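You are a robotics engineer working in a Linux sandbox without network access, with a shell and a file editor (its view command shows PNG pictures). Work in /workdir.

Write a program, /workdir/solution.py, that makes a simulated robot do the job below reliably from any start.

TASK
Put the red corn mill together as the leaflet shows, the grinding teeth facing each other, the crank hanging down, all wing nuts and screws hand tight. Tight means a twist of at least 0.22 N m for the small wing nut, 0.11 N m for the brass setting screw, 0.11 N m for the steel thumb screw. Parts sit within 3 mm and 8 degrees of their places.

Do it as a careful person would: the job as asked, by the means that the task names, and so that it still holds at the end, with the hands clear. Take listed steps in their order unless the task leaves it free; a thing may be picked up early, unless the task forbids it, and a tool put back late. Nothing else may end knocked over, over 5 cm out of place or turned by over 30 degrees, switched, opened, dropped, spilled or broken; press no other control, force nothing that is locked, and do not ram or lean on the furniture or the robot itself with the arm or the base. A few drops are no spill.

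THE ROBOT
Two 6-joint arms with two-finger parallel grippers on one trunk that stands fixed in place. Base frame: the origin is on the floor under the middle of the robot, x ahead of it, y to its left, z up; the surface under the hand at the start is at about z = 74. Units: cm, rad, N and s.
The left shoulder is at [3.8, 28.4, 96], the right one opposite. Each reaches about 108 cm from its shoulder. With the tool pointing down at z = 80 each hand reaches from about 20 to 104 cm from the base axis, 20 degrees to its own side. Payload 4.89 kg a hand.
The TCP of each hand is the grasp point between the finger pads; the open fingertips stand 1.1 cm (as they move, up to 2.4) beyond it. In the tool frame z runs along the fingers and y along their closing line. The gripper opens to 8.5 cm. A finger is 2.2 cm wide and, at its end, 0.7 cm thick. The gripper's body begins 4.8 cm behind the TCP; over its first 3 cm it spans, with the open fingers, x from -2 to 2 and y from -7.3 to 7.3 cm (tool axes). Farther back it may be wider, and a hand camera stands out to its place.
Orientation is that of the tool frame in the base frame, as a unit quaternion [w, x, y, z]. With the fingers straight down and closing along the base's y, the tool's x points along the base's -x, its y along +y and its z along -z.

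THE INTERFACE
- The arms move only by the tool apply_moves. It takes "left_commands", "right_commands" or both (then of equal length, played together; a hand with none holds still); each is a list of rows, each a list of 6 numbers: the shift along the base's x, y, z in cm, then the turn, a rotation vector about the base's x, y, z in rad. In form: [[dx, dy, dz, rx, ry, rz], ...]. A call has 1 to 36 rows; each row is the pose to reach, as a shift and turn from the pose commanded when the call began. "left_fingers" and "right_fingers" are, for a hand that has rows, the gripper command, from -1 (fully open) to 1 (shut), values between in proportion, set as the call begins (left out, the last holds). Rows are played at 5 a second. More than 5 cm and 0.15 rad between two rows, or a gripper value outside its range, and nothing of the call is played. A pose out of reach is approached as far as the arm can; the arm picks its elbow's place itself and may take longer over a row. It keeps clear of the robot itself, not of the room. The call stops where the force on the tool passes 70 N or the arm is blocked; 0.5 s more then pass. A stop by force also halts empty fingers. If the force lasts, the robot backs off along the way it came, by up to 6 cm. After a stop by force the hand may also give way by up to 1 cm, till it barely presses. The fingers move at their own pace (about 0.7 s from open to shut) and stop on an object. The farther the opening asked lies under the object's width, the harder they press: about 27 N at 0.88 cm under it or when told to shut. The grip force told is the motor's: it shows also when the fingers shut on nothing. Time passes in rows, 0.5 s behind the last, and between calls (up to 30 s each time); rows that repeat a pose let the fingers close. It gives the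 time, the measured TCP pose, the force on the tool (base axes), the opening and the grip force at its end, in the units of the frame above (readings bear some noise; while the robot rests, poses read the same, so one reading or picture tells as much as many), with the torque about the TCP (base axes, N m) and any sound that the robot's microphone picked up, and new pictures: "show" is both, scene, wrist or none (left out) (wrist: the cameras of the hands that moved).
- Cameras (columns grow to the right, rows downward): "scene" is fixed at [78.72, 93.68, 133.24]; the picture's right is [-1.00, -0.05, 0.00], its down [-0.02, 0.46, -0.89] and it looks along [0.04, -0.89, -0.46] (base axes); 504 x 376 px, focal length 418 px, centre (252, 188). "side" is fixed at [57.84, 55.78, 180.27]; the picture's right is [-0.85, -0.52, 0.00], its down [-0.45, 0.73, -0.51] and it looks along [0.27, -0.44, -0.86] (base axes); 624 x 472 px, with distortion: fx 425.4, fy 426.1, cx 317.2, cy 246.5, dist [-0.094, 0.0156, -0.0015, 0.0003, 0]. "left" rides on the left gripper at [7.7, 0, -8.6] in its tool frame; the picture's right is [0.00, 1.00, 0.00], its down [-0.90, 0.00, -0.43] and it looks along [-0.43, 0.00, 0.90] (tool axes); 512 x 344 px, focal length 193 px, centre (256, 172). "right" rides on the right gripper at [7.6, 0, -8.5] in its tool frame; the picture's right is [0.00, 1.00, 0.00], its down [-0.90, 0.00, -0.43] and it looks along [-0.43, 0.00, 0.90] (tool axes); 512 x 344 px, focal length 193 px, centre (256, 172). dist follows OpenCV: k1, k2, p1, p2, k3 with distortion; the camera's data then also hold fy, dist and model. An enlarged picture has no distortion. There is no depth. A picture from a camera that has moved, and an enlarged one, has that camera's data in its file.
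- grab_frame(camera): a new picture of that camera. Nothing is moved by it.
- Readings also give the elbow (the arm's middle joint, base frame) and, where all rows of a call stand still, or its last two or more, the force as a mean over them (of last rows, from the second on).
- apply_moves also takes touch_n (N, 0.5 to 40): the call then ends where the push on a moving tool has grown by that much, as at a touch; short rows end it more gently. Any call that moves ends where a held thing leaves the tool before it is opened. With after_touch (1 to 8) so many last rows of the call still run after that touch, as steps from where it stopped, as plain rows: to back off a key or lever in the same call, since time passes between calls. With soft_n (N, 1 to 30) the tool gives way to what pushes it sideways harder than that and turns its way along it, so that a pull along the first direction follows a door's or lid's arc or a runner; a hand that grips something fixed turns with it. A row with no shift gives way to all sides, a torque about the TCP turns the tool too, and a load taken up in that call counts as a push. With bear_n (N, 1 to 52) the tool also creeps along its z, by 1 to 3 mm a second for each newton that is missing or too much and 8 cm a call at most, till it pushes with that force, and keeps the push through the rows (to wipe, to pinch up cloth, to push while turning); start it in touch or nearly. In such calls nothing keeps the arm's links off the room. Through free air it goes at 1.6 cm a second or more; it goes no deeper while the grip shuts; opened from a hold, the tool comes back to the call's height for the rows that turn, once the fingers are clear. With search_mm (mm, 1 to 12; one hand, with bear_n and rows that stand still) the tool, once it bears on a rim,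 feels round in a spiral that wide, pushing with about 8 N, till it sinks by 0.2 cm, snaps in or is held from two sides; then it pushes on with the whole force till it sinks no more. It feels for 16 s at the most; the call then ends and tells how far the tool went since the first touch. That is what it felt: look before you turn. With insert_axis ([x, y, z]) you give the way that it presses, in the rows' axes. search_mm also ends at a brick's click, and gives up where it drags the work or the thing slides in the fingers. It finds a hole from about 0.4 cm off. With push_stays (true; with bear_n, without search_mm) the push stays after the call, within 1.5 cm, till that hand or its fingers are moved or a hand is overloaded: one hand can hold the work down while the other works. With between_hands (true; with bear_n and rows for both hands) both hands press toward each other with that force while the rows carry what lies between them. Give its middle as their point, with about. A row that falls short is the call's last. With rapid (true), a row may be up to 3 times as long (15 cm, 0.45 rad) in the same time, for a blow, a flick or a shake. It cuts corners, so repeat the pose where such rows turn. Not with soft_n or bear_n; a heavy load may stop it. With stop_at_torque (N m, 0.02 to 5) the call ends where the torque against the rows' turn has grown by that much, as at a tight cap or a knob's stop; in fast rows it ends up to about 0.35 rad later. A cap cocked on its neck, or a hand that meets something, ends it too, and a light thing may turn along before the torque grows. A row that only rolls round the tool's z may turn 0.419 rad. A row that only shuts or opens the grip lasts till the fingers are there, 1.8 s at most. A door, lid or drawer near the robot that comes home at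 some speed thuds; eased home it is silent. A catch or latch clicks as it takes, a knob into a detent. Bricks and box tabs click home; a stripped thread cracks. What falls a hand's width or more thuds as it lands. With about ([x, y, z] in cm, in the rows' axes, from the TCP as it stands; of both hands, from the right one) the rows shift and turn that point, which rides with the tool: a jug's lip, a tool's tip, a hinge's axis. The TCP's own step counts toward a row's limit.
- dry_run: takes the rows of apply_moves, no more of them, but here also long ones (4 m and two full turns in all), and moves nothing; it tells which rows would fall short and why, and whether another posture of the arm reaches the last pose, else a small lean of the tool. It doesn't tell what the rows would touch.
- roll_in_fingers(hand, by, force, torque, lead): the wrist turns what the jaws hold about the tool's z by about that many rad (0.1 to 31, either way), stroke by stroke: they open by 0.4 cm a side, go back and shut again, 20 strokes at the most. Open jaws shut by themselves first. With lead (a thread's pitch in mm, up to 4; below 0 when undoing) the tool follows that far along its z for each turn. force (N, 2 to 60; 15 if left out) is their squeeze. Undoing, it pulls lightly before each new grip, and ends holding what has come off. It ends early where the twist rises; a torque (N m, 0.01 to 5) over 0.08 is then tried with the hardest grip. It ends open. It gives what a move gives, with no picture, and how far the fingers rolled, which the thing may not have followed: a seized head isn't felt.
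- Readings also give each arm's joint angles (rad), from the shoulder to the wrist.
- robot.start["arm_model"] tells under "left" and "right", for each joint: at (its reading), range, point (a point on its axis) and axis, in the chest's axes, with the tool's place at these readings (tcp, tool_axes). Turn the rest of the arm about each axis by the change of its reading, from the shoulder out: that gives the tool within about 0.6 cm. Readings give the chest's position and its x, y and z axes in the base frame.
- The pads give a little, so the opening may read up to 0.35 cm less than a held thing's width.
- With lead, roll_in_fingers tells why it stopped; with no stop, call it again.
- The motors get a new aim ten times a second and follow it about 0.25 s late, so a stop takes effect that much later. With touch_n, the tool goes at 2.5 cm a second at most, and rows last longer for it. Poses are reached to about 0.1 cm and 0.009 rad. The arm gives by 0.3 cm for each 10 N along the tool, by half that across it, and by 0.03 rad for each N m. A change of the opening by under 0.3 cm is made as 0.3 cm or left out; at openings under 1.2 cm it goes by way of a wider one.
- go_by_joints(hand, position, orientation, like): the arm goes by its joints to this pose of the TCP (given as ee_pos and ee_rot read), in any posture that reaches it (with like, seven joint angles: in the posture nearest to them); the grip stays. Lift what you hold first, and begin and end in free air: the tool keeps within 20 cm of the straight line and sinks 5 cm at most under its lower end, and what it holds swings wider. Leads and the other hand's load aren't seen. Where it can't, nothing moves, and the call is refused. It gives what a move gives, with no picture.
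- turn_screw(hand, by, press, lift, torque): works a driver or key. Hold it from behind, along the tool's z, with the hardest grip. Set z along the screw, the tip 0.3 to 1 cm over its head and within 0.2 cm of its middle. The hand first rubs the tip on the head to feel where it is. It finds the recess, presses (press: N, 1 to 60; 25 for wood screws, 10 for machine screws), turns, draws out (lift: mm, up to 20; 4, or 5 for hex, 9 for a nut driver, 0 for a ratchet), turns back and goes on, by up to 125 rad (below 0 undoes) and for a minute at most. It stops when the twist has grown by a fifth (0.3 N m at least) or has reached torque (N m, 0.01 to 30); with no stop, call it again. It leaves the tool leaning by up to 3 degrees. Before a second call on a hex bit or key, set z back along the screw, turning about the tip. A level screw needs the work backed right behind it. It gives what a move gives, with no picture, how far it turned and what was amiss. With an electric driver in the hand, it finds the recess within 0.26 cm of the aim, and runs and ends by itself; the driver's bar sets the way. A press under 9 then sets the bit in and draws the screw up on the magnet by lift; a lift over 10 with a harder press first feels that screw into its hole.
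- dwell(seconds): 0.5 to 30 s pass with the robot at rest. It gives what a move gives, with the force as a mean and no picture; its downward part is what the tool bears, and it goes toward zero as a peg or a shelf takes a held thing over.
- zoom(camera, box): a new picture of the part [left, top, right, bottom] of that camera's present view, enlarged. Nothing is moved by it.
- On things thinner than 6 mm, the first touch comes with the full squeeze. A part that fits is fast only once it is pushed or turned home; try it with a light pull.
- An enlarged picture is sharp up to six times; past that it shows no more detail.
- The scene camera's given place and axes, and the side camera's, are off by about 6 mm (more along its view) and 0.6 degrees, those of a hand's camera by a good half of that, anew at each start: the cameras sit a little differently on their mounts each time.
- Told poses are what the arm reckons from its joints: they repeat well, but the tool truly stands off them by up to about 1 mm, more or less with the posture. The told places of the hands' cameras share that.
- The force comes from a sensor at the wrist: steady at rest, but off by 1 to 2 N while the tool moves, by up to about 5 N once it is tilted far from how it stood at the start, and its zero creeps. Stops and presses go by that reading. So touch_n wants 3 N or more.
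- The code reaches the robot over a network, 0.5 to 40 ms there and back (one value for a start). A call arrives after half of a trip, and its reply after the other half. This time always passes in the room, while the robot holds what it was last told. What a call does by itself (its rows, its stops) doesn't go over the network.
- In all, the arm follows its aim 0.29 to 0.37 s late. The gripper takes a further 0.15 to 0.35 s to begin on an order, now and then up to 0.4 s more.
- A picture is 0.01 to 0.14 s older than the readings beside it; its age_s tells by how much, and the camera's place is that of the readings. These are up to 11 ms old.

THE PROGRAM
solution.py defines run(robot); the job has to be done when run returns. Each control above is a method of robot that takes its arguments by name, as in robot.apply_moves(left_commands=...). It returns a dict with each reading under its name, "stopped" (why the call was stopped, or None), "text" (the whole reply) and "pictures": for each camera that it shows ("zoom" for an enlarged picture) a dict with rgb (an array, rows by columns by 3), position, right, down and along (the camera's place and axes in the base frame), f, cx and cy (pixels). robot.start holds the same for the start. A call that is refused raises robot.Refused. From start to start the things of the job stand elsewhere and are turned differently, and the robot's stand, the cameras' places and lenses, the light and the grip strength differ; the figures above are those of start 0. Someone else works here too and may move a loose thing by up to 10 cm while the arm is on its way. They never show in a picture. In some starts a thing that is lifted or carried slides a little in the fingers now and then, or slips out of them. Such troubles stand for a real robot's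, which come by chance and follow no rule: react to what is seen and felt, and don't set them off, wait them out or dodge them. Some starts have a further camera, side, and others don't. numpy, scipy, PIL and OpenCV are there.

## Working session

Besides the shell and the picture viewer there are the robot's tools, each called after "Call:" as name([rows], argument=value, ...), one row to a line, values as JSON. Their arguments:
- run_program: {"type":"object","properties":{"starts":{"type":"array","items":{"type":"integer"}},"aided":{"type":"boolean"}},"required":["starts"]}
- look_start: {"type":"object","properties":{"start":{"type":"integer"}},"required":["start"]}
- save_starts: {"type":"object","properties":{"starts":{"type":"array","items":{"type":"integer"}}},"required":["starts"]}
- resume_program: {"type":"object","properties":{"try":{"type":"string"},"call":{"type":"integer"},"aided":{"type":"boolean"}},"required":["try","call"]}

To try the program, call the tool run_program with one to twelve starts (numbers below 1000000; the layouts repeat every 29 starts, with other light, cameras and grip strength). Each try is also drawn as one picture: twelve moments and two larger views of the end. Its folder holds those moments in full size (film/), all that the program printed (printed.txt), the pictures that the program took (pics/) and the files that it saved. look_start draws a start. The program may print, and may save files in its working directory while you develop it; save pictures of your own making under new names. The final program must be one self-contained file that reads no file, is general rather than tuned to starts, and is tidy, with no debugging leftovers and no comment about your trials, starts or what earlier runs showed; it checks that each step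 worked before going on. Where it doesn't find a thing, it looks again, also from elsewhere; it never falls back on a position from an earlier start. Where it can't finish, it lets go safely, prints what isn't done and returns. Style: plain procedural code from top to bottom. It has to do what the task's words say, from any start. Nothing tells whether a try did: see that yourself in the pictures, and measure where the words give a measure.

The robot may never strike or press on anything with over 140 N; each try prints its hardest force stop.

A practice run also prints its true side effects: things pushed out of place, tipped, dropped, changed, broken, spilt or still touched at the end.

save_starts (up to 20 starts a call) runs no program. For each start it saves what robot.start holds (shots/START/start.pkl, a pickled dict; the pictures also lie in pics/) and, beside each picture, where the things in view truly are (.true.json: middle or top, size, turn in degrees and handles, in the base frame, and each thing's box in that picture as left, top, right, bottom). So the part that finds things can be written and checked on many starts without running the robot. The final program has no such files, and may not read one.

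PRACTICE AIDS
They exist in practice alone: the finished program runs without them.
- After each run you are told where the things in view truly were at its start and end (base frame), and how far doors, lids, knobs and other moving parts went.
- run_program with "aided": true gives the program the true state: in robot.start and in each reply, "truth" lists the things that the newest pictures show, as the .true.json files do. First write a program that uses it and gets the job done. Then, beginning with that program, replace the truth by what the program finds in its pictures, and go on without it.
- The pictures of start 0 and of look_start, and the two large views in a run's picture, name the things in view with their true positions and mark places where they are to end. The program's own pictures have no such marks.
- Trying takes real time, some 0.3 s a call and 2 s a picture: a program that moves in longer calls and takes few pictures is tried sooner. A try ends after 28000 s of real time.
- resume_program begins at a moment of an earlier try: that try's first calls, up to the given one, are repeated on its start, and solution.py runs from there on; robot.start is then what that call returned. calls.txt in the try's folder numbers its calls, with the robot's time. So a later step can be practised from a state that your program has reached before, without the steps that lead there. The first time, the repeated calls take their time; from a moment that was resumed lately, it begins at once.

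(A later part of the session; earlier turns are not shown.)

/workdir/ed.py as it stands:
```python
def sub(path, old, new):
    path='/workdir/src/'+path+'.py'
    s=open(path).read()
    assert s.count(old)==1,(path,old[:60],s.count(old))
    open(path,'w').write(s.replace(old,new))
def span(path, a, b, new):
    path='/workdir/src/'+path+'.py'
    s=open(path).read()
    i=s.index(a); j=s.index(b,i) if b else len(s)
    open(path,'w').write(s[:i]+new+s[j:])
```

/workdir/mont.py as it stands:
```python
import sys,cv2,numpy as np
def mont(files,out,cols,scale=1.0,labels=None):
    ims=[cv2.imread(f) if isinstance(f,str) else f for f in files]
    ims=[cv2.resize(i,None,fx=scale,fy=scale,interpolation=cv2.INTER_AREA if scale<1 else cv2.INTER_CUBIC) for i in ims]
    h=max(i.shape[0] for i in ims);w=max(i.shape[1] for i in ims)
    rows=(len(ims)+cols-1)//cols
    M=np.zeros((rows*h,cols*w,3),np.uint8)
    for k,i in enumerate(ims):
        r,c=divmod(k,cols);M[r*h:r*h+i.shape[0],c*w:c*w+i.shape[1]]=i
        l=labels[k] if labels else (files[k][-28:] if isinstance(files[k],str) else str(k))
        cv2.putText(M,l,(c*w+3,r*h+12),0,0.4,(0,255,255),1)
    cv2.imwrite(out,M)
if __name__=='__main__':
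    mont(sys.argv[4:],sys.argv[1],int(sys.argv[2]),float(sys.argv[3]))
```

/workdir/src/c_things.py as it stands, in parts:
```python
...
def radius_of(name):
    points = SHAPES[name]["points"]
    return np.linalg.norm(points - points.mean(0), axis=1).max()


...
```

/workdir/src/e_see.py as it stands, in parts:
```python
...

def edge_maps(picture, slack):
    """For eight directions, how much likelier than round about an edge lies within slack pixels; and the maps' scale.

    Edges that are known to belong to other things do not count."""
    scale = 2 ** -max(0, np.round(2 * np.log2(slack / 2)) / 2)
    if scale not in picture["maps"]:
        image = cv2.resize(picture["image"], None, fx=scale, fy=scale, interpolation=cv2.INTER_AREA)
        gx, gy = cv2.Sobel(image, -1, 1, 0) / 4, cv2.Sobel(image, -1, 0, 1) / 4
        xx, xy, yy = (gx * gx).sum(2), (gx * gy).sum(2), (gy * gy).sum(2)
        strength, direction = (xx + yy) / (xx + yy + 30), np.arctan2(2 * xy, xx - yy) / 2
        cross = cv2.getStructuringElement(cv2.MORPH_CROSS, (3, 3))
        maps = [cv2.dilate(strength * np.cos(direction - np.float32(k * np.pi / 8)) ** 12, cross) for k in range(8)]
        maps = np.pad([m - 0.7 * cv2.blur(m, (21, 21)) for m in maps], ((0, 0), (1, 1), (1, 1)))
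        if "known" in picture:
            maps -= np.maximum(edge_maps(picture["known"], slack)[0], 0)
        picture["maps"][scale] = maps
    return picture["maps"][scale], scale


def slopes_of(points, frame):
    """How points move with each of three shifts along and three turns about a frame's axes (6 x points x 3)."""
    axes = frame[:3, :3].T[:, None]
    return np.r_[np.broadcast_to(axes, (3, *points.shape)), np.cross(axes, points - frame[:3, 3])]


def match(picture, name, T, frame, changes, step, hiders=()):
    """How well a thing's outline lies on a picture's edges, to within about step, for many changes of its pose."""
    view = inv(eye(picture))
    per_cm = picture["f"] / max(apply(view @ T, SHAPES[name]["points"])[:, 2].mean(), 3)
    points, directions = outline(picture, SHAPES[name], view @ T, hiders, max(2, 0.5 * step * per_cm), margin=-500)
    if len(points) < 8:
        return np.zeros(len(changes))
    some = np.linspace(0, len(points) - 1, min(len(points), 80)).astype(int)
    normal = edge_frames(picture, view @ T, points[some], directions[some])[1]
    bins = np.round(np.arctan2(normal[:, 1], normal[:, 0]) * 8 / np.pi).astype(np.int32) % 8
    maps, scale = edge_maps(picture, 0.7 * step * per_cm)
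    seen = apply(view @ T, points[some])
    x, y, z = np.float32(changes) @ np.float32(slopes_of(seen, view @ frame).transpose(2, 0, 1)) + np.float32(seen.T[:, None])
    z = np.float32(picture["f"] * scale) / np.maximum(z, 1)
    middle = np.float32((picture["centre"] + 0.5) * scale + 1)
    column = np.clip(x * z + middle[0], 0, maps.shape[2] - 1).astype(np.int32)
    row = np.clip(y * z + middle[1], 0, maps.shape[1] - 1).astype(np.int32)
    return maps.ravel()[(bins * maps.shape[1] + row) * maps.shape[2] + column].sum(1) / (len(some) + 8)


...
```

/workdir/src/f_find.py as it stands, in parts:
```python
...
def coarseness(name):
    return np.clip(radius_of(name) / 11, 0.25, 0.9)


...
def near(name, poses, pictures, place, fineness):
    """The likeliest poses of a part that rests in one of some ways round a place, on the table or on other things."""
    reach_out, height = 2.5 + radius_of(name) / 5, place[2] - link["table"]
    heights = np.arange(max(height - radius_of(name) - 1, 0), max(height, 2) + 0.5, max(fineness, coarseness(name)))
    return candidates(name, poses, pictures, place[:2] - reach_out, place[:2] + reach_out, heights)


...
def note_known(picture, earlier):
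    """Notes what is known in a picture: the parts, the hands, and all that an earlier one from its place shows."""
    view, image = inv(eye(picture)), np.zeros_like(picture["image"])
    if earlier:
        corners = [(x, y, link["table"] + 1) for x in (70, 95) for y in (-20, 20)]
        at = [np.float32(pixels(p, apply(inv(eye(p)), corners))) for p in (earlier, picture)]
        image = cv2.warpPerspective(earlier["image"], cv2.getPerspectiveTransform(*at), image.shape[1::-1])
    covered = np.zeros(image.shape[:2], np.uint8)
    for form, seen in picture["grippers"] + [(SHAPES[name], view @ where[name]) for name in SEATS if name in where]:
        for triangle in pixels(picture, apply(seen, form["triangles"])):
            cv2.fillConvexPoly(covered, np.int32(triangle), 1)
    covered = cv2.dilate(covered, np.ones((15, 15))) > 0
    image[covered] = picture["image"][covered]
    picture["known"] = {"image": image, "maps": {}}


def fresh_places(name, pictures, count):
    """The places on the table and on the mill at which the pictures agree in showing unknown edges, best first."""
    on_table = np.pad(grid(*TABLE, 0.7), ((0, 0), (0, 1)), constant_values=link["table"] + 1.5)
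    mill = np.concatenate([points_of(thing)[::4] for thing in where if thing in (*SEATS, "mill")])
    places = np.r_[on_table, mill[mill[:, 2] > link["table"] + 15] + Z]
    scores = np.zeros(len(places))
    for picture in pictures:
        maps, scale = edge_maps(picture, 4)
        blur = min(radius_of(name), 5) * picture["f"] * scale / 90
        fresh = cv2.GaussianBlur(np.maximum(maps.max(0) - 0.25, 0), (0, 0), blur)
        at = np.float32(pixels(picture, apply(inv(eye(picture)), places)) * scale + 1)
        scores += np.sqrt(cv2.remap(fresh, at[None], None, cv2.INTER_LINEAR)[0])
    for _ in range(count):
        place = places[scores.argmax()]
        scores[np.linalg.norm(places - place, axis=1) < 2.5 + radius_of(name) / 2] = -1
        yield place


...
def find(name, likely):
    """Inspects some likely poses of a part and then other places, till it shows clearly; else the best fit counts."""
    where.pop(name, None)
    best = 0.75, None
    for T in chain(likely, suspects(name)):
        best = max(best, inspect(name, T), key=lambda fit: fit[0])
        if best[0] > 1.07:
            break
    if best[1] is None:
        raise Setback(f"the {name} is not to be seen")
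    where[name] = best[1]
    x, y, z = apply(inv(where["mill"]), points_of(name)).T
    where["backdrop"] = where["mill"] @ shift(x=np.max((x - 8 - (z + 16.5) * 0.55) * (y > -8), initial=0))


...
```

```bash
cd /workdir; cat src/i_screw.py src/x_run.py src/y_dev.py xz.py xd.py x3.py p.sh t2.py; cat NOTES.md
```

```text
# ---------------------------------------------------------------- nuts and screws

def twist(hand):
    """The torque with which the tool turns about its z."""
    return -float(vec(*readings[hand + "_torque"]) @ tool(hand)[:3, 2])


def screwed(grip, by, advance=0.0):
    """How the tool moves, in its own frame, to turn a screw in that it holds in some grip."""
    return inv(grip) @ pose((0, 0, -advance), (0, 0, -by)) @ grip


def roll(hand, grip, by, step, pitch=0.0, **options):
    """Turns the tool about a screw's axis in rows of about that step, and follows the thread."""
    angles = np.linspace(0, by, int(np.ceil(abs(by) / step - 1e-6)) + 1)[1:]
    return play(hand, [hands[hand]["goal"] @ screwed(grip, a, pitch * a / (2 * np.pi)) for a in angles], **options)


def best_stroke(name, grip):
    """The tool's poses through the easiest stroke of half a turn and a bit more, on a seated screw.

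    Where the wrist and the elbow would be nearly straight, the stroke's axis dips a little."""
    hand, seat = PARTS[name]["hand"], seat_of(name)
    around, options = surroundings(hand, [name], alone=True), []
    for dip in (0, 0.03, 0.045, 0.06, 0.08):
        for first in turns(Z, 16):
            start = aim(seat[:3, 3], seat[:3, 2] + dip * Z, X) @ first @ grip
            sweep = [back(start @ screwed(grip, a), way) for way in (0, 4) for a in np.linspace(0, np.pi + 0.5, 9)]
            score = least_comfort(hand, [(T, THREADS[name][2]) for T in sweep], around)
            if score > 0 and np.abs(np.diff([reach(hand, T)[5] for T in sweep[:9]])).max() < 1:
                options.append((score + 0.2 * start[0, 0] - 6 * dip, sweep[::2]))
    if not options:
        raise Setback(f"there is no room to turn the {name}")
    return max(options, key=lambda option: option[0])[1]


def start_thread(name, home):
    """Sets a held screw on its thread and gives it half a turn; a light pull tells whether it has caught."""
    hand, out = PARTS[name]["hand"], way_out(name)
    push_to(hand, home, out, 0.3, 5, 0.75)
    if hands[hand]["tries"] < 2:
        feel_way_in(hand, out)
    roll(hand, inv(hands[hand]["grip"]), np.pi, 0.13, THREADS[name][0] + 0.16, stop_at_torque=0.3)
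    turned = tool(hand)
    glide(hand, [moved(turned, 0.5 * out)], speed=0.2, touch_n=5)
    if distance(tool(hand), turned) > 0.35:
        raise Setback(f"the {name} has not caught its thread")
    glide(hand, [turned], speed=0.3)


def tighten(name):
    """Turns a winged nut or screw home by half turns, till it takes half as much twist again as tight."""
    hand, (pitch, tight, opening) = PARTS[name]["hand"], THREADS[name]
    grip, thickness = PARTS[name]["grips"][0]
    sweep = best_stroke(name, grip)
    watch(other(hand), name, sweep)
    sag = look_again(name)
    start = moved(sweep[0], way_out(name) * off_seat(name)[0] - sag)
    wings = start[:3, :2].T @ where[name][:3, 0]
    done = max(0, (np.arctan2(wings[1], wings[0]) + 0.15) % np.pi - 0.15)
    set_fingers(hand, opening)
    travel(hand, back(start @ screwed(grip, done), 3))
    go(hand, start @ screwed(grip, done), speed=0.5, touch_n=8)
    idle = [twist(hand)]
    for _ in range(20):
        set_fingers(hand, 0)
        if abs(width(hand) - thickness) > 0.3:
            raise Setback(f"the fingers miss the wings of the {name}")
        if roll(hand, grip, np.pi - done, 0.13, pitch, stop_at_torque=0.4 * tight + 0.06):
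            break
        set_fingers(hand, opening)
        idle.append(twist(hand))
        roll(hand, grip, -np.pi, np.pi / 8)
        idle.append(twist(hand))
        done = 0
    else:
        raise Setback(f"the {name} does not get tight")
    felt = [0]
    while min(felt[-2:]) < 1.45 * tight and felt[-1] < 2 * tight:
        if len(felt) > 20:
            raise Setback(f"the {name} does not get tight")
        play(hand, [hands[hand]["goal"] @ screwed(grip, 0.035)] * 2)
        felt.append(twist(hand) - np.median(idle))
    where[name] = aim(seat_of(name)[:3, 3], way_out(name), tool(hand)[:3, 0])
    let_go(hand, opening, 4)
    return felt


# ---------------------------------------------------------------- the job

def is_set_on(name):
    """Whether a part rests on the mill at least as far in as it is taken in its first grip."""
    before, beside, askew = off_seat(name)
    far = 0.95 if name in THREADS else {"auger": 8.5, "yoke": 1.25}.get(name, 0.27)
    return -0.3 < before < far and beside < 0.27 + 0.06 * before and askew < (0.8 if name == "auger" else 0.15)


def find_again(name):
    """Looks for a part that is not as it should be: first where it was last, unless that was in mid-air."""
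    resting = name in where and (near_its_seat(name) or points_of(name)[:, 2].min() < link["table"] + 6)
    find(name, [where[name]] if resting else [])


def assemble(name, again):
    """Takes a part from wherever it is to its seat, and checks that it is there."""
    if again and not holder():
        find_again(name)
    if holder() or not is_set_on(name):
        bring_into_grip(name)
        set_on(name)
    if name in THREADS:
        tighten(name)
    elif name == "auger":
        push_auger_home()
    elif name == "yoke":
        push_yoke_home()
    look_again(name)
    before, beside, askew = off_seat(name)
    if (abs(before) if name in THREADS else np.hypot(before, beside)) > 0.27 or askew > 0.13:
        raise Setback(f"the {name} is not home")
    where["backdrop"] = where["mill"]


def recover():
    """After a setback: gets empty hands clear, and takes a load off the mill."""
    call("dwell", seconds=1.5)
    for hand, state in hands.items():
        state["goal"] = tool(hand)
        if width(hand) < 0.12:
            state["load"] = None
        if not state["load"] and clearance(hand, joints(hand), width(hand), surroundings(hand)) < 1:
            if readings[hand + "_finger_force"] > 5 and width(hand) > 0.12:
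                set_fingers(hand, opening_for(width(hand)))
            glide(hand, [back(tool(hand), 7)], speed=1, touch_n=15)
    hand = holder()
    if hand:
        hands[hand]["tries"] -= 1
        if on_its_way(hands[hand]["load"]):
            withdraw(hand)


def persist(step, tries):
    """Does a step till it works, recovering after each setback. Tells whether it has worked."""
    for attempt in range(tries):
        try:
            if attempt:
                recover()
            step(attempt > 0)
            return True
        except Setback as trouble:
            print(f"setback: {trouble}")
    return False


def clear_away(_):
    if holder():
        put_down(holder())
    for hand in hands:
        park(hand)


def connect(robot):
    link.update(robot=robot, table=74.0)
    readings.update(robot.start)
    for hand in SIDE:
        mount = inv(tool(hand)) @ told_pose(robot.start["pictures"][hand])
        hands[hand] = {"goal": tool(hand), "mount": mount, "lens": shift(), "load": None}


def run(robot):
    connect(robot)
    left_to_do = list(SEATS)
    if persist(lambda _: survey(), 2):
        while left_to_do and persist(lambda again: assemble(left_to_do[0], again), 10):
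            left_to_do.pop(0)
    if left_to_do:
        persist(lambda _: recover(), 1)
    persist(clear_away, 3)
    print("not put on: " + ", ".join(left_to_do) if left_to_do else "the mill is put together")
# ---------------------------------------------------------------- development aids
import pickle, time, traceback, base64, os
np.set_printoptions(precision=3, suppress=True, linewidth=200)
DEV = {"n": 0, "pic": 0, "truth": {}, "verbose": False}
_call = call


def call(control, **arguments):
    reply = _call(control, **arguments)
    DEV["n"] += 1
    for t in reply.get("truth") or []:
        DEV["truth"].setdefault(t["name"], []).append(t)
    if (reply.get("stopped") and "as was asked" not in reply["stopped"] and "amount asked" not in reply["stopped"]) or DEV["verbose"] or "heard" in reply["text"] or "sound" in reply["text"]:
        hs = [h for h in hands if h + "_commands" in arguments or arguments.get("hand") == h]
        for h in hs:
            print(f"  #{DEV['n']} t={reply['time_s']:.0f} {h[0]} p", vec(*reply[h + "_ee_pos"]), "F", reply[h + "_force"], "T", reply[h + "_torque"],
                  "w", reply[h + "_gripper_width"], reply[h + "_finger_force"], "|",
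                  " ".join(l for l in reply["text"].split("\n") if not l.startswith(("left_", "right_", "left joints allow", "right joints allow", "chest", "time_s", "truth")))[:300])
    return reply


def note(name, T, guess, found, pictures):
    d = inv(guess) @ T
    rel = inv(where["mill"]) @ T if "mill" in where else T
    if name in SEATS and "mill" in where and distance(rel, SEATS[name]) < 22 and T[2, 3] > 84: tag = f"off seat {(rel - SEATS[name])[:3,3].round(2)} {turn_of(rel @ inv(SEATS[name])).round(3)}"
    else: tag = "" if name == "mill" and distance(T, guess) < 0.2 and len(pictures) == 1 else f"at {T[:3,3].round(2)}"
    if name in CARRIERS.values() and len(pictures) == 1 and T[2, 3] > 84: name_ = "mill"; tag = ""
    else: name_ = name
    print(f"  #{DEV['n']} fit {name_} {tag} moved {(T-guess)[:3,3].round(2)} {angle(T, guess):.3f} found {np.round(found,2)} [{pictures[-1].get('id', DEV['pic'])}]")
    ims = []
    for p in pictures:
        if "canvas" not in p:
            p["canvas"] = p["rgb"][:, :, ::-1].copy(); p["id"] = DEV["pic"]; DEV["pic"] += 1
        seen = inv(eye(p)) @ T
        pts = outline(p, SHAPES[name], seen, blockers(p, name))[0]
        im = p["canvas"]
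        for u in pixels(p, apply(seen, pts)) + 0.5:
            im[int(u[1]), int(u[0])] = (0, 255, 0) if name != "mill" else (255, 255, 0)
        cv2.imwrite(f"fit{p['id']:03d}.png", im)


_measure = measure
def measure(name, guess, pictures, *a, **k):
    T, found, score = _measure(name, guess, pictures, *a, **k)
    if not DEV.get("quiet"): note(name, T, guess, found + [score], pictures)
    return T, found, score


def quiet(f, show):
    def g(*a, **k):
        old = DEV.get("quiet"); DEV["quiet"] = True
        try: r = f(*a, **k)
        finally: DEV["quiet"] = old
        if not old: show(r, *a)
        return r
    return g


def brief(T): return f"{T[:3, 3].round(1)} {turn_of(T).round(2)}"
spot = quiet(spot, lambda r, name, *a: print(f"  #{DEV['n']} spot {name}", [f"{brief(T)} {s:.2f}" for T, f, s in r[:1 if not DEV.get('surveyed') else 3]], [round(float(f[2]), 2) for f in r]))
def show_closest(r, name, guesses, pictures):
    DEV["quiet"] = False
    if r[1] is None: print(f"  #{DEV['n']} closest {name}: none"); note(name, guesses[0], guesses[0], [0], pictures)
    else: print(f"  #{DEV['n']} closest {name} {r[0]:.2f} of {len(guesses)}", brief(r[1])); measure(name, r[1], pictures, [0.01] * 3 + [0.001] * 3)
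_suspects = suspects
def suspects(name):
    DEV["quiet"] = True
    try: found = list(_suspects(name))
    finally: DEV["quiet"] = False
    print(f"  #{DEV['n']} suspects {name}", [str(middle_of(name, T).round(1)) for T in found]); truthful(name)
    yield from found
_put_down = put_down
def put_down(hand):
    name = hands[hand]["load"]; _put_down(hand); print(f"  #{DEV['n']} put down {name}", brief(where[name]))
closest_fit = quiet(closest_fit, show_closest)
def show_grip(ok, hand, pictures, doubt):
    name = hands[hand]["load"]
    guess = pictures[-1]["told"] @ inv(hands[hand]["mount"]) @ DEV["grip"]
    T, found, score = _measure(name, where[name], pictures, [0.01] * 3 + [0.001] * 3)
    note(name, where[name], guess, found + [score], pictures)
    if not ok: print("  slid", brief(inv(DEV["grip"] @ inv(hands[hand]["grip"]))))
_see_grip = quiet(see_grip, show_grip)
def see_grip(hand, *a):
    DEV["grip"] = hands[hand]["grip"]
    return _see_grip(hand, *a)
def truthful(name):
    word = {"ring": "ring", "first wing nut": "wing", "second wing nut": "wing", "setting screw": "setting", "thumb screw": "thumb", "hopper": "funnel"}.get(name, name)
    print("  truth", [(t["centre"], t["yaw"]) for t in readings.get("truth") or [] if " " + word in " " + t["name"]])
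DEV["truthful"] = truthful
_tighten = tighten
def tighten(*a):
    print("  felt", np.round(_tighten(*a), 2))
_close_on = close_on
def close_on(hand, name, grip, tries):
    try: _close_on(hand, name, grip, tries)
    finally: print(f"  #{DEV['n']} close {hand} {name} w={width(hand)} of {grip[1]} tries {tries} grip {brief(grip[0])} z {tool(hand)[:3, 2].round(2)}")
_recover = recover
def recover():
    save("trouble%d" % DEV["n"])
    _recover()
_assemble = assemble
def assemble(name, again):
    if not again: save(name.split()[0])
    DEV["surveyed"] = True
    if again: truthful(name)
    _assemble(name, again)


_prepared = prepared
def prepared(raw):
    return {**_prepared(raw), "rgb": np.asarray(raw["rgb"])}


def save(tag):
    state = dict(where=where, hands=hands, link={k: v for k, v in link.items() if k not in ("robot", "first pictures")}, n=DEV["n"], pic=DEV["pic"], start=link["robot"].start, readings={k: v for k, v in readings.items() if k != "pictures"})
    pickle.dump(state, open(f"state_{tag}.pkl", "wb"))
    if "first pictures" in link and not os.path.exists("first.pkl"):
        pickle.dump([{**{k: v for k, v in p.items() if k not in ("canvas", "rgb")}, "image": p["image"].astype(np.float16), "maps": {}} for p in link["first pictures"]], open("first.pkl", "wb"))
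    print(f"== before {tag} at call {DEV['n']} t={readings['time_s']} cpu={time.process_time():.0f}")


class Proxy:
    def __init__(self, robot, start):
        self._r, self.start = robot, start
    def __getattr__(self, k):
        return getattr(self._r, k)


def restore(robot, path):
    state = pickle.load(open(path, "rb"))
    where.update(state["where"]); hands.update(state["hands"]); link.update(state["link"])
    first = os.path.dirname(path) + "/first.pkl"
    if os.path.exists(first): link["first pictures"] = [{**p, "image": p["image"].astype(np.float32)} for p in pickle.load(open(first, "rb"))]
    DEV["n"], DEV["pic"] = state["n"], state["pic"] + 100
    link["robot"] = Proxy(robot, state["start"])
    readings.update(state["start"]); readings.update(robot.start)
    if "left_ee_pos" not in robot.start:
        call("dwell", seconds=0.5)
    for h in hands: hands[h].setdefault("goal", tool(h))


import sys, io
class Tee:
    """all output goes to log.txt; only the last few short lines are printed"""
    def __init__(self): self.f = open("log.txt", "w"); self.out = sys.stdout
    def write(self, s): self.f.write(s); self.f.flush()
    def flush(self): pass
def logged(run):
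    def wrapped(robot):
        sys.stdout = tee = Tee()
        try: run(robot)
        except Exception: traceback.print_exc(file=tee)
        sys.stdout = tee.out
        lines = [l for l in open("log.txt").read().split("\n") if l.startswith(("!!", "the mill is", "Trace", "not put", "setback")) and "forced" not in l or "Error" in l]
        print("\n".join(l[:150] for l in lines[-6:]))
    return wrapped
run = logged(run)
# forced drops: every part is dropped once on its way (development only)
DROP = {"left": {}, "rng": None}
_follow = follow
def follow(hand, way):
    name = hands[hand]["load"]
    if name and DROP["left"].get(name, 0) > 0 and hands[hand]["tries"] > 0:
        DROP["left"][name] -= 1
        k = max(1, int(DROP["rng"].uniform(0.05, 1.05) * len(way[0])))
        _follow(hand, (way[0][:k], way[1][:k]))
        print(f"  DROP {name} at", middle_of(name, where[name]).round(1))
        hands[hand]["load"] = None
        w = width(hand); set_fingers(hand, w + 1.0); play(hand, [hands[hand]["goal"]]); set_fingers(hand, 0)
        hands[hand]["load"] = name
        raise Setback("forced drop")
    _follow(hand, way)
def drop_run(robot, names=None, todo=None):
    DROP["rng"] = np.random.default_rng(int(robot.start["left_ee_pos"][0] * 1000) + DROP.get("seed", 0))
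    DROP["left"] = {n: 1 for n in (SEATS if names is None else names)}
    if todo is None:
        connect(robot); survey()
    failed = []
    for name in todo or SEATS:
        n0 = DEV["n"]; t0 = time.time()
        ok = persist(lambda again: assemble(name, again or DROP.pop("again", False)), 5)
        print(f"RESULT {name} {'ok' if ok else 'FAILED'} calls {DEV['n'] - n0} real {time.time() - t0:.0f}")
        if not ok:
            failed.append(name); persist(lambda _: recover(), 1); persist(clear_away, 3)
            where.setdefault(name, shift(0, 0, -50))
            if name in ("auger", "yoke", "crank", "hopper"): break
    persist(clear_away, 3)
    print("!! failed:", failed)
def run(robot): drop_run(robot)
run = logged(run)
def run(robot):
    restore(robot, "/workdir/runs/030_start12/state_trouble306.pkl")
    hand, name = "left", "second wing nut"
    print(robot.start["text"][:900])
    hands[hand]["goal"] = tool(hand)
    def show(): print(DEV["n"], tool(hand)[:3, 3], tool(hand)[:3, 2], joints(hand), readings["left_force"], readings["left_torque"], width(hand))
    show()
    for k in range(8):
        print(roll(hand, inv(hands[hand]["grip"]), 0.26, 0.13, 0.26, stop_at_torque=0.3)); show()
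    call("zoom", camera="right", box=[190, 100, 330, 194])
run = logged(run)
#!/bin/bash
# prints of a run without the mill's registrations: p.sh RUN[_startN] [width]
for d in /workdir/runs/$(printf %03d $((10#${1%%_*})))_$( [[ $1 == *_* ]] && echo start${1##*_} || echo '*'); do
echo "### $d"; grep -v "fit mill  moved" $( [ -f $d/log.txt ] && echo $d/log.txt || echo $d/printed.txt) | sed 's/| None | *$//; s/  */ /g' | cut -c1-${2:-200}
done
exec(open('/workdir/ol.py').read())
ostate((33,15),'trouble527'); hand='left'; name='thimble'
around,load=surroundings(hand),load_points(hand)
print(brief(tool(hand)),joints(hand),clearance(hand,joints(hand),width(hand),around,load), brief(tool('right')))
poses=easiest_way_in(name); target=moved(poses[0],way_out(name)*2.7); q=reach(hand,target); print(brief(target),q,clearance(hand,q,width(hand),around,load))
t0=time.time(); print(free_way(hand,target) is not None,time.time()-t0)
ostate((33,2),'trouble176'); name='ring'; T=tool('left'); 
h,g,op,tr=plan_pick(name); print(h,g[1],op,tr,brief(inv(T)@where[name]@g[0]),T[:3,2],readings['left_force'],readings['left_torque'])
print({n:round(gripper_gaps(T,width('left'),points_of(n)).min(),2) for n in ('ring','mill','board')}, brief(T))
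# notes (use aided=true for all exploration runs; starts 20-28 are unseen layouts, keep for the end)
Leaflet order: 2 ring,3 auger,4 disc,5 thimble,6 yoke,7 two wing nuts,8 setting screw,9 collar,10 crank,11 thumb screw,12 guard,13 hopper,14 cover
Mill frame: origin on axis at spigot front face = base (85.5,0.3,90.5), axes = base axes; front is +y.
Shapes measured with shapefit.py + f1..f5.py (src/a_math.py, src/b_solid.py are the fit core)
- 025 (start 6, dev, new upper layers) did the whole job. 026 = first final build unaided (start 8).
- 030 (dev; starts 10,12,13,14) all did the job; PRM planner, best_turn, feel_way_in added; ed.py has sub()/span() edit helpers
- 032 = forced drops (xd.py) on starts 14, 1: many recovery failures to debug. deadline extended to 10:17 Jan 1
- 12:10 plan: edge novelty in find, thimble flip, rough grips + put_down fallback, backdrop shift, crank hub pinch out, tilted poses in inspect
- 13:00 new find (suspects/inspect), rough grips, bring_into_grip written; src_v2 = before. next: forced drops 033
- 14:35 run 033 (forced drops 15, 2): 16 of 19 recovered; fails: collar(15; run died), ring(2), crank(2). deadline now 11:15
```

```bash
cd /workdir; cp -r src src_v3; python3 - <<'E'
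from ed import *
span('e_see','def edge_maps(','def slopes_of(','''def edge_odds(image, scale):
    """For eight directions, how much likelier than round about an edge lies at each pixel, in 64ths."""
    image = cv2.resize(image, None, fx=scale, fy=scale, interpolation=cv2.INTER_AREA)
    gx, gy = cv2.Sobel(image, -1, 1, 0) / 4, cv2.Sobel(image, -1, 0, 1) / 4
    xx, xy, yy = (gx * gx).sum(2), (gx * gy).sum(2), (gy * gy).sum(2)
    strength, direction = 64 * (xx + yy) / (xx + yy + 30), np.arctan2(2 * xy, xx - yy) / 2
    cross = cv2.getStructuringElement(cv2.MORPH_CROSS, (3, 3))
    maps = (cv2.dilate(strength * np.cos(direction - np.float32(k * np.pi / 8)) ** 12, cross) for k in range(8))
    return np.pad([np.rint(m - 0.7 * cv2.blur(m, (21, 21))).astype(np.int8) for m in maps], ((0, 0), (1, 1), (1, 1)))


def edge_maps(picture, slack):
    """The odds of edges within slack pixels, less those that belong to known things, and the maps' scale."""
    scale = 2 ** -max(0, np.round(2 * np.log2(slack / 2)) / 2)
    if scale not in picture["maps"]:
        picture["maps"][scale] = edge_odds(picture["image"], scale)
        if "known" in picture:
            picture["maps"][scale] -= np.maximum(edge_odds(picture["known"], scale), 0)
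    return picture["maps"][scale], scale


''')
sub('e_see','.sum(1) / (len(some) + 8)','.sum(1) / 64 / (len(some) + 8)')
sub('f_find','''picture["known"] = {"image": image, "maps": {}}''','''picture["known"] = image''')
sub('f_find','np.maximum(maps.max(0) - 0.25, 0)','np.maximum(maps.max(0) / 64 - 0.25, 0)')
sub('f_find','''    heights = np.arange(max(height - radius_of(name) - 1, 0), max(height, 2) + 0.5, max(fineness, coarseness(name)))
''','''    lowest = max(height - radius_of(name) - 1, 0) * (height > 8)
    heights = np.arange(lowest, max(height, 2) + 0.5, max(fineness, coarseness(name)))
''')
sub('f_find','if best[0] > 1.07:','if best[0] > np.interp(radius_of(name), (2, 6), (1.2, 1.05)):')
E
cat t1.py | head -40; ls runs/033_start2 | head -50; ls runs/033_start2/film; cat t7.py | head -30; cat t8.py | head -30
```

```text
exec(open('/workdir/ol.py').read())
PP={s:{o[0]:o for o in panos(rundir((32,s)))} for s in (1,14)}
cases=[(1,'trouble242','disc',[(299,14,3),(311,26,8.5)]),(1,'trouble531','thimble',[(610,14,0),(622,26,8.5),(807,353,0),(819,365,8.5)]),
(14,'trouble696','second wing nut',[(1007,77,0),(1019,89,8.5)]),(14,'trouble1680','crank',[(1792,77,0),(1804,89,3)])]
for k,(s,tag,name,prs) in enumerate(cases):
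    ostate((32,s),tag); where.pop(name); print('==',s,name); t0=time.time()
    pics=[]
    for a,b,w in prs:
        p=pano_pic(PP[s][a],w); p['grippers']+=[(gripper_shape(8.6,7),p['grippers'][0][1])]; note_known(p,pano_pic(PP[s][b])); pics.append(p)
    fits=[];DEV['quiet']=True
    for i,place in enumerate(fresh_places(name,pics,16)):
        guesses = near(name, turned_round(name, rests(name)), pics, place, 1)
        fits += [(*f,i) for f in best_fits(name, guesses, pics, 0.04, 2)[:1]]
    for T,f,sc,i in sorted(fits,key=lambda f:-f[2])[:5]: print(i,middle_of(name,T).round(1),np.round(f,2),round(sc,2))
    print(time.time()-t0)
calls.txt
film
film.png
first.pkl
fit000.png
fit001.png
fit002.png
fit003.png
fit004.png
fit005.png
fit006.png
fit007.png
fit008.png
fit009.png
fit010.png
fit011.png
fit012.png
fit013.png
fit014.png
fit015.png
fit016.png
fit017.png
fit018.png
fit019.png
fit020.png
fit021.png
fit022.png
fit023.png
fit024.png
fit025.png
fit026.png
fit027.png
fit028.png
fit029.png
fit030.png
fit031.png
fit032.png
fit033.png
fit034.png
fit035.png
fit036.png
fit037.png
fit038.png
fit039.png
fit040.png
fit041.png
fit042.png
fit043.png
fit044.png
fit045.png
00_0s.png
01_69s.png
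02_166s.png
03_284s.png
04_529s.png
05_893s.png
06_1374s.png
07_1779s.png
08_2191s.png
09_2559s.png
10_3150s.png
11_3873s.png
exec(open('/workdir/ol.py').read())
ostate((30,12),'trouble306')
name='second wing nut';hand='left'
print(joints(hand), brief(tool(hand)), brief(hands[hand]['grip']))
g=inv(hands[hand]['grip'])
sw=best_stroke(name,g)
for T in sw[:5]: print(reach(hand,T), T[:3,2])
print()
seat=seat_of(name)
for dip in (0,0.03,0.06,0.08):
    start = aim(seat[:3, 3], seat[:3, 2] + dip * Z, X) @ g
    for a in np.linspace(0,np.pi,7): print(dip, reach(hand,start@screwed(g,a)))
exec(open('/workdir/ol.py').read())
DEV["quiet"]=True
def evidence(picture, name, T):
    seen = inv(eye(picture)) @ T
    points, directions = outline(picture, SHAPES[name], seen, blockers(picture, name), gap=1.5)
    if len(points)==0: return 0
    offset, strength = edge_offsets(picture, *edge_frames(picture, seen, points, directions), 3)
    return np.sum(strength / (strength + 3) * np.exp(-(offset / 1.5) ** 2) - 0.35)
for r in ((25,6),(27,3),(27,9),(27,10),(27,11)):
    d=rundir(r); ostate(r,'ring'); zs=zooms(d)
    n=int(re.search(r"#(\d+) closest ring",open(d+'/log.txt').read())[1])
    ks=[k for k in zs if k<=n][-2:]+[k for k in zs if k>n][:1]
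    T=aim(where['ring'][:3,3],Z,X)
    where.pop('ring')
    for k in ks:
        p=pic_of(zs[k],'left'); t=time.time()
        U=_measure('ring',T,[p],[0.05]*3+[0.01]*3)[0]
        e=np.array([evidence(p,'ring',U@turn) for turn in turns(Y,72)]); e-=np.median(e)
        print(r,k,e.argmax()*5,e.max().round(1),'at0',e[0].round(1),'other',e[4:-3].max().round(1),'sd',e[4:-3].std().round(1),np.round(e[[-3,-2,-1,0,1,2,3]]),round(time.time()-t,1))
```

```bash
cd /workdir; grep -n "ring" v/l2.txt | head -50 | cut -c1-260; grep -n "thimble" v/l15.txt | cut -c1-220| head -40
```

```text
15: #80 spot ring ['[80.5 34.5 78.8] [-0. -0. 0.] 0.41'] [0.41, 0.41, 0.33, 0.28, 0.25, 0.21, 0.12, 0.1]
25: #85 closest ring 1.29 of 1 [80.4 34.5 79. ] [ 0. -0.01 0.01]
26: #85 fit ring at [80.44 34.49 78.98] moved [-0. -0. 0.] 0.000 found [0.83 0.87 0.44] [10]
27:== before ring at call 85 t=147.0 cpu=113
28: #89 fit ring at [80.43 34.54 78.95] moved [-0.01 0.05 -0.03] 0.011 found [0.84 0.47] [12]
29: #92 fit ring at [80.44 34.53 78.95] moved [ 0.01 -0. 0.01] 0.001 found [0.84 0.9 0.5 ] [13]
30: #94 fit ring at [80.45 34.54 78.94] moved [ 0.01 0.01 -0.02] 0.007 found [0.94 0.53] [14]
31: #95 close left ring w=0.8 of 0.8 tries 2 grip [-3.5 0.4 4.5] [0. 2.48 0. ] z [ 0.62 0. -0.79]
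32: DROP ring at [85.4 2.1 90.5]
37: #106 closest ring 0.33 of 4 [85.6 1.8 90.8] [ 0.01 -0.06 -3.08]
38: #106 fit ring off seat [0.06 2.31 0.42] [ 0.013 -0.058 -3.079] moved [ 0. -0. -0.] 0.000 found [0.24 0.17 0.07] [15]
39: #106 closest ring 0.50 of 115 [87.4 0.3 94.1] [-0.01 0.01 1.67]
40: #106 fit ring off seat [1.89 0.85 3.7 ] [-0.004 0.004 1.672] moved [-0. 0. 0.] 0.000 found [0.52 0.26 0.12] [16]
41: #106 closest ring 0.66 of 1501 [86.4 1.7 93.4] [-1.46 0.72 0.81]
42: #106 fit ring off seat [0.9 2.28 2.96] [-1.452 0.714 0.814] moved [-0. 0. -0.] 0.000 found [0.26 0.65 0.17] [16]
43: #162 suspects ring ['[84.7 1.7 75.7]', '[84.7 1.7 75.7]', '[84.7 1.7 75.7]', '[80.5 2.1 77.9]', '[84.4 -2.5 78. ]', '[80.5 2.4 77.8]']
45: #170 closest ring 1.28 of 1 [84.7 1.8 75.6] [1.42 0.06 0.03]
46: #170 fit ring at [84.74 1.85 75.57] moved [ 0. -0. -0.] 0.000 found [0.83 0.86 0.43] [17]
47: #173 fit ring at [84.74 1.91 75.52] moved [ 0.01 0.06 -0.05] 0.011 found [0.89 0.45] [19]
48: #175 fit ring at [84.72 1.86 75.52] moved [-0.02 -0.04 0. ] 0.005 found [0.89 0.9 0.47] [20]
52: #185 closest ring 1.26 of 1 [84.7 1.8 75.5] [1.42 0.06 0.04]
53: #185 fit ring at [84.74 1.83 75.55] moved [ 0. -0. -0.] 0.000 found [0.81 0.86 0.43] [21]
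54: #188 fit ring at [84.74 1.88 75.52] moved [-0. 0.05 -0.03] 0.009 found [0.9 0.46] [23]
55: #190 fit ring at [84.73 1.85 75.52] moved [-0.01 -0.03 0. ] 0.004 found [0.9 0.89 0.48] [24]
59: #200 closest ring 1.26 of 1 [84.7 1.8 75.6] [1.42 0.06 0.03]
60: #200 fit ring at [84.74 1.84 75.56] moved [0. 0. 0.] 0.000 found [0.85 0.85 0.41] [25]
61: #203 fit ring at [84.74 1.89 75.51] moved [-0. 0.06 -0.05] 0.035 found [0.88 0.46] [27]
62: #205 fit ring at [84.72 1.86 75.5 ] moved [-0.02 -0.03 -0.01] 0.027 found [0.9 0.87 0.45] [28]
66: #215 closest ring 1.25 of 1 [84.7 1.8 75.6] [1.42 0.05 0.03]
67: #215 fit ring at [84.74 1.84 75.59] moved [-0. -0. -0.] 0.000 found [0.84 0.86 0.4 ] [29]
68: #218 fit ring at [84.73 1.89 75.51] moved [-0. 0.05 -0.07] 0.012 found [0.89 0.48] [31]
69: #220 fit ring at [84.72 1.87 75.51] moved [-0.02 -0.02 -0.01] 0.005 found [0.9 0.9 0.48] [32]
71:RESULT ring FAILED calls 136 real 659
451:!! failed: ['ring', 'crank']
21: #79 spot thimble ['[69. -0.4 74.8] [-0. -0. -0.] 0.47'] [0.47, 0.27, 0.23, 0.22, 0.19, 0.19, 0.19, 0.19]
144:== before thimble at call 517 t=1036.4 cpu=608
145: #521 fit thimble at [69.06 -0.34 74.92] moved [0.05 0.05 0.12] 0.007 found [0.96 0.45] [89]
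146: #523 fit thimble at [68.96 -0.31 74.98] moved [-0.1 0.03 0.06] 0.003 found [0.94 0.6 0.49] [90]
147: #525 fit thimble at [68.92 -0.26 74.99] moved [-0.04 0.05 0. ] 0.006 found [0.96 0.55] [91]
148: #526 close left thimble w=1.96 of 2 tries 2 grip [-0. -0.5 2.9] [-1.98 -1.98 -0.44] z [ 0. 0.42 -0.91]
155: #537 fit thimble off seat [-11.68 -2.67 7.37] [ 0.387 -1.511 -0.037] moved [-0.01 -0.04 0.04] 0.005 found [0.94 0.79 0.5 ] [92]
156: #540 fit thimble off seat [-11.69 -2.68 7.37] [ 0.389 -1.511 -0.041] moved [-0.02 -0.04 0.03] 0.008 found [0.95 0.81 0.48] [94]
157: #542 close right thimble w=1.92 of 2 tries 0 grip [ 1. -0. -1.3] [-0.81 0. 3.03] z [-0.22 0.94 -0.25]
158: #552 fit thimble off seat [-11.68 -2.61 7.32] [ 0.38 -1.509 -0.036] moved [ 0.03 0.14 -0.03] 0.010 found [0.96 0.86 0.56] [96]
160: #555 fit thimble off seat [-11.67 -2.61 7.31] [ 0.359 -1.505 -0.065] moved [ 0. -0. -0.] 0.033 found [0.97 0.83 0.57] [98]
161: #557 close left thimble w=1.96 of 2 tries 2 grip [-0. -0.5 2.9] [-1.98 -1.98 -0.44] z [ 0.58 -0.78 -0.25]
162: DROP thimble at [75.6 1.1 97.5]
167: #623 suspects thimble ['[74.8 -5.9 75.7]', '[87.8 31.1 74.6]', '[90.6 -8.1 90.9]', '[72.6 24.9 75.9]', '[71.6 25. 74.9]', '[78.4 34.3 76.9]']
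169: #628 closest thimble 1.35 of 1 [75.6 -6.3 75.9] [-0.84 -1.28 0.49]
170: #628 fit thimble at [75.63 -6.27 75.89] moved [-0. -0. -0.] 0.000 found [0.85 0.89 0.48] [100]
171: #632 fit thimble at [75.59 -6.05 75.91] moved [-0.05 0.22 0.02] 0.006 found [0.98 0.49] [102]
172: #634 fit thimble at [75.58 -6.05 75.9 ] moved [-0.01 -0. -0.01] 0.003 found [0.98 0.88 0.52] [103]
173: #636 fit thimble at [75.57 -6.07 75.88] moved [-0.01 -0.02 -0.02] 0.004 found [0.94 0.59] [104]
174: #637 close left thimble w=1.96 of 2 tries 2 grip [ 0.8 -1.4 2.4] [-1.08 -1.87 -0.62] z [ 0.47 0.01 -0.88]
175: #643 fit thimble off seat [ 0.07 2.63 -0.24] [ 0. -0.52 -0.005] moved [ 0.05 -0.06 -0.25] 0.002 found [0.88 0.8 0.43] [106]
177: #647 fit thimble off seat [-0.03 2.68 0.02] [-0.004 -0.52 -0.005] moved [-0.01 -0.02 -0.01] 0.004 found [0.88 0.84 0.45] [108]
178: #650 fit thimble off seat [-0.03 1.74 0.05] [-0.007 -0.521 -0.003] moved [0.02 0.04 0.03] 0.007 found [0.87 0.84 0.42] [110]
179: #657 fit thimble off seat [ 0.03 0.03 -0.12] [ 0.007 -0.526 -0.008] moved [-0.04 0.01 -0.05] 0.013 found [0.9 0.81 0.52] [112]
180:RESULT thimble ok calls 140 real 458
```

```bash
cd /workdir; sed -n 47,53p v/l2.txt | cut -c1-300; sed -n 148,155p v/l15.txt | cut -c1-300; ls runs/033_start15/*.pkl | tr '\n' ' '; python3 mont.py v/m.png 2 1.5 runs/033_start2/fit017.png runs/033_start2/fit018.png runs/033_start2/fit019.png runs/033_start2/fit020.png; sed -i 's/trouble527/trouble528/' t2.py; python3 t2.py
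```

```text
 #173 fit ring at [84.74 1.91 75.52] moved [ 0.01 0.06 -0.05] 0.011 found [0.89 0.45] [19]
 #175 fit ring at [84.72 1.86 75.52] moved [-0.02 -0.04 0. ] 0.005 found [0.89 0.9 0.47] [20]
setback: the left hand did not get there (stopped in row 13 (left hand): the force on the tool changed by as much as was asked; the commanded pose now lies on the row's l
== before trouble176 at call 176 t=358.3 cpu=212
 truth [([84.7, 1.9, 76.0], -86.0)]
 #185 closest ring 1.26 of 1 [84.7 1.8 75.5] [1.42 0.06 0.04]
 #185 fit ring at [84.74 1.83 75.55] moved [ 0. -0. -0.] 0.000 found [0.81 0.86 0.43] [21]
 #526 close left thimble w=1.96 of 2 tries 2 grip [-0. -0.5 2.9] [-1.98 -1.98 -0.44] z [ 0. 0.42 -0.91]
setback: there is no free way for the left hand
== before trouble528 at call 528 t=1077.6 cpu=637
 truth [([68.8, -0.5, 79.8], -83.0)]
setback: there is no free way for the left hand
== before trouble530 at call 530 t=1107.2 cpu=662
 truth [([68.8, -0.5, 79.8], -83.0)]
 #537 fit thimble off seat [-11.68 -2.67 7.37] [ 0.387 -1.511 -0.037] moved [-0.01 -0.04 0.04] 0.005 found [0.94 0.79 0.5 ] [92]
runs/033_start15/first.pkl runs/033_start15/state_auger.pkl runs/033_start15/state_collar.pkl runs/033_start15/state_disc.pkl runs/033_start15/state_first.pkl runs/033_start15/state_ring.pkl runs/033_start15/state_second.pkl runs/033_start15/state_setting.pkl runs/033_start15/state_thimble.pkl runs/033_start15/state_trouble1061.pkl runs/033_start15/state_trouble1234.pkl runs/033_start15/state_trouble1400.pkl runs/033_start15/state_trouble1480.pkl runs/033_start15/state_trouble242.pkl runs/033_start15/state_trouble371.pkl runs/033_start15/state_trouble392.pkl runs/033_start15/state_trouble528.pkl runs/033_start15/state_trouble530.pkl runs/033_start15/state_trouble565.pkl runs/033_start15/state_trouble671.pkl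 runs/033_start15/state_trouble809.pkl runs/033_start15/state_trouble980.pkl runs/033_start15/state_trouble99.pkl runs/033_start15/state_yoke.pkl [68.8 -0.9 81.8] [-1.98 -1.99 -0.44] [ 0.539  0.963  0.979  1.709  1.944 -0.983] 2.3138681385097044 [ 52.  -30.  111.9] [-0.01  3.14  0.  ]
[85.2  8.  90.7] [ 1.62  0.75 -0.07] [-0.019  1.095  1.281  3.404  0.42  -1.594] 1.2931316447146717
False 11.598260164260864
left 1.8389360816094462 2.4389360816094463 -2 [2.5 5.4 1.5] [-0.36 -0.01  2.07] [ 0.005 -0.644 -0.765] [1.2, -1.3, 0.6] [-0.1, 0.07, -0.14]
{'ring': np.float64(0.55), 'mill': np.float64(2.19), 'board': np.float64(0.13)} [82.2  5.5 78.1] [ 2.16  1.25 -0.45]
```

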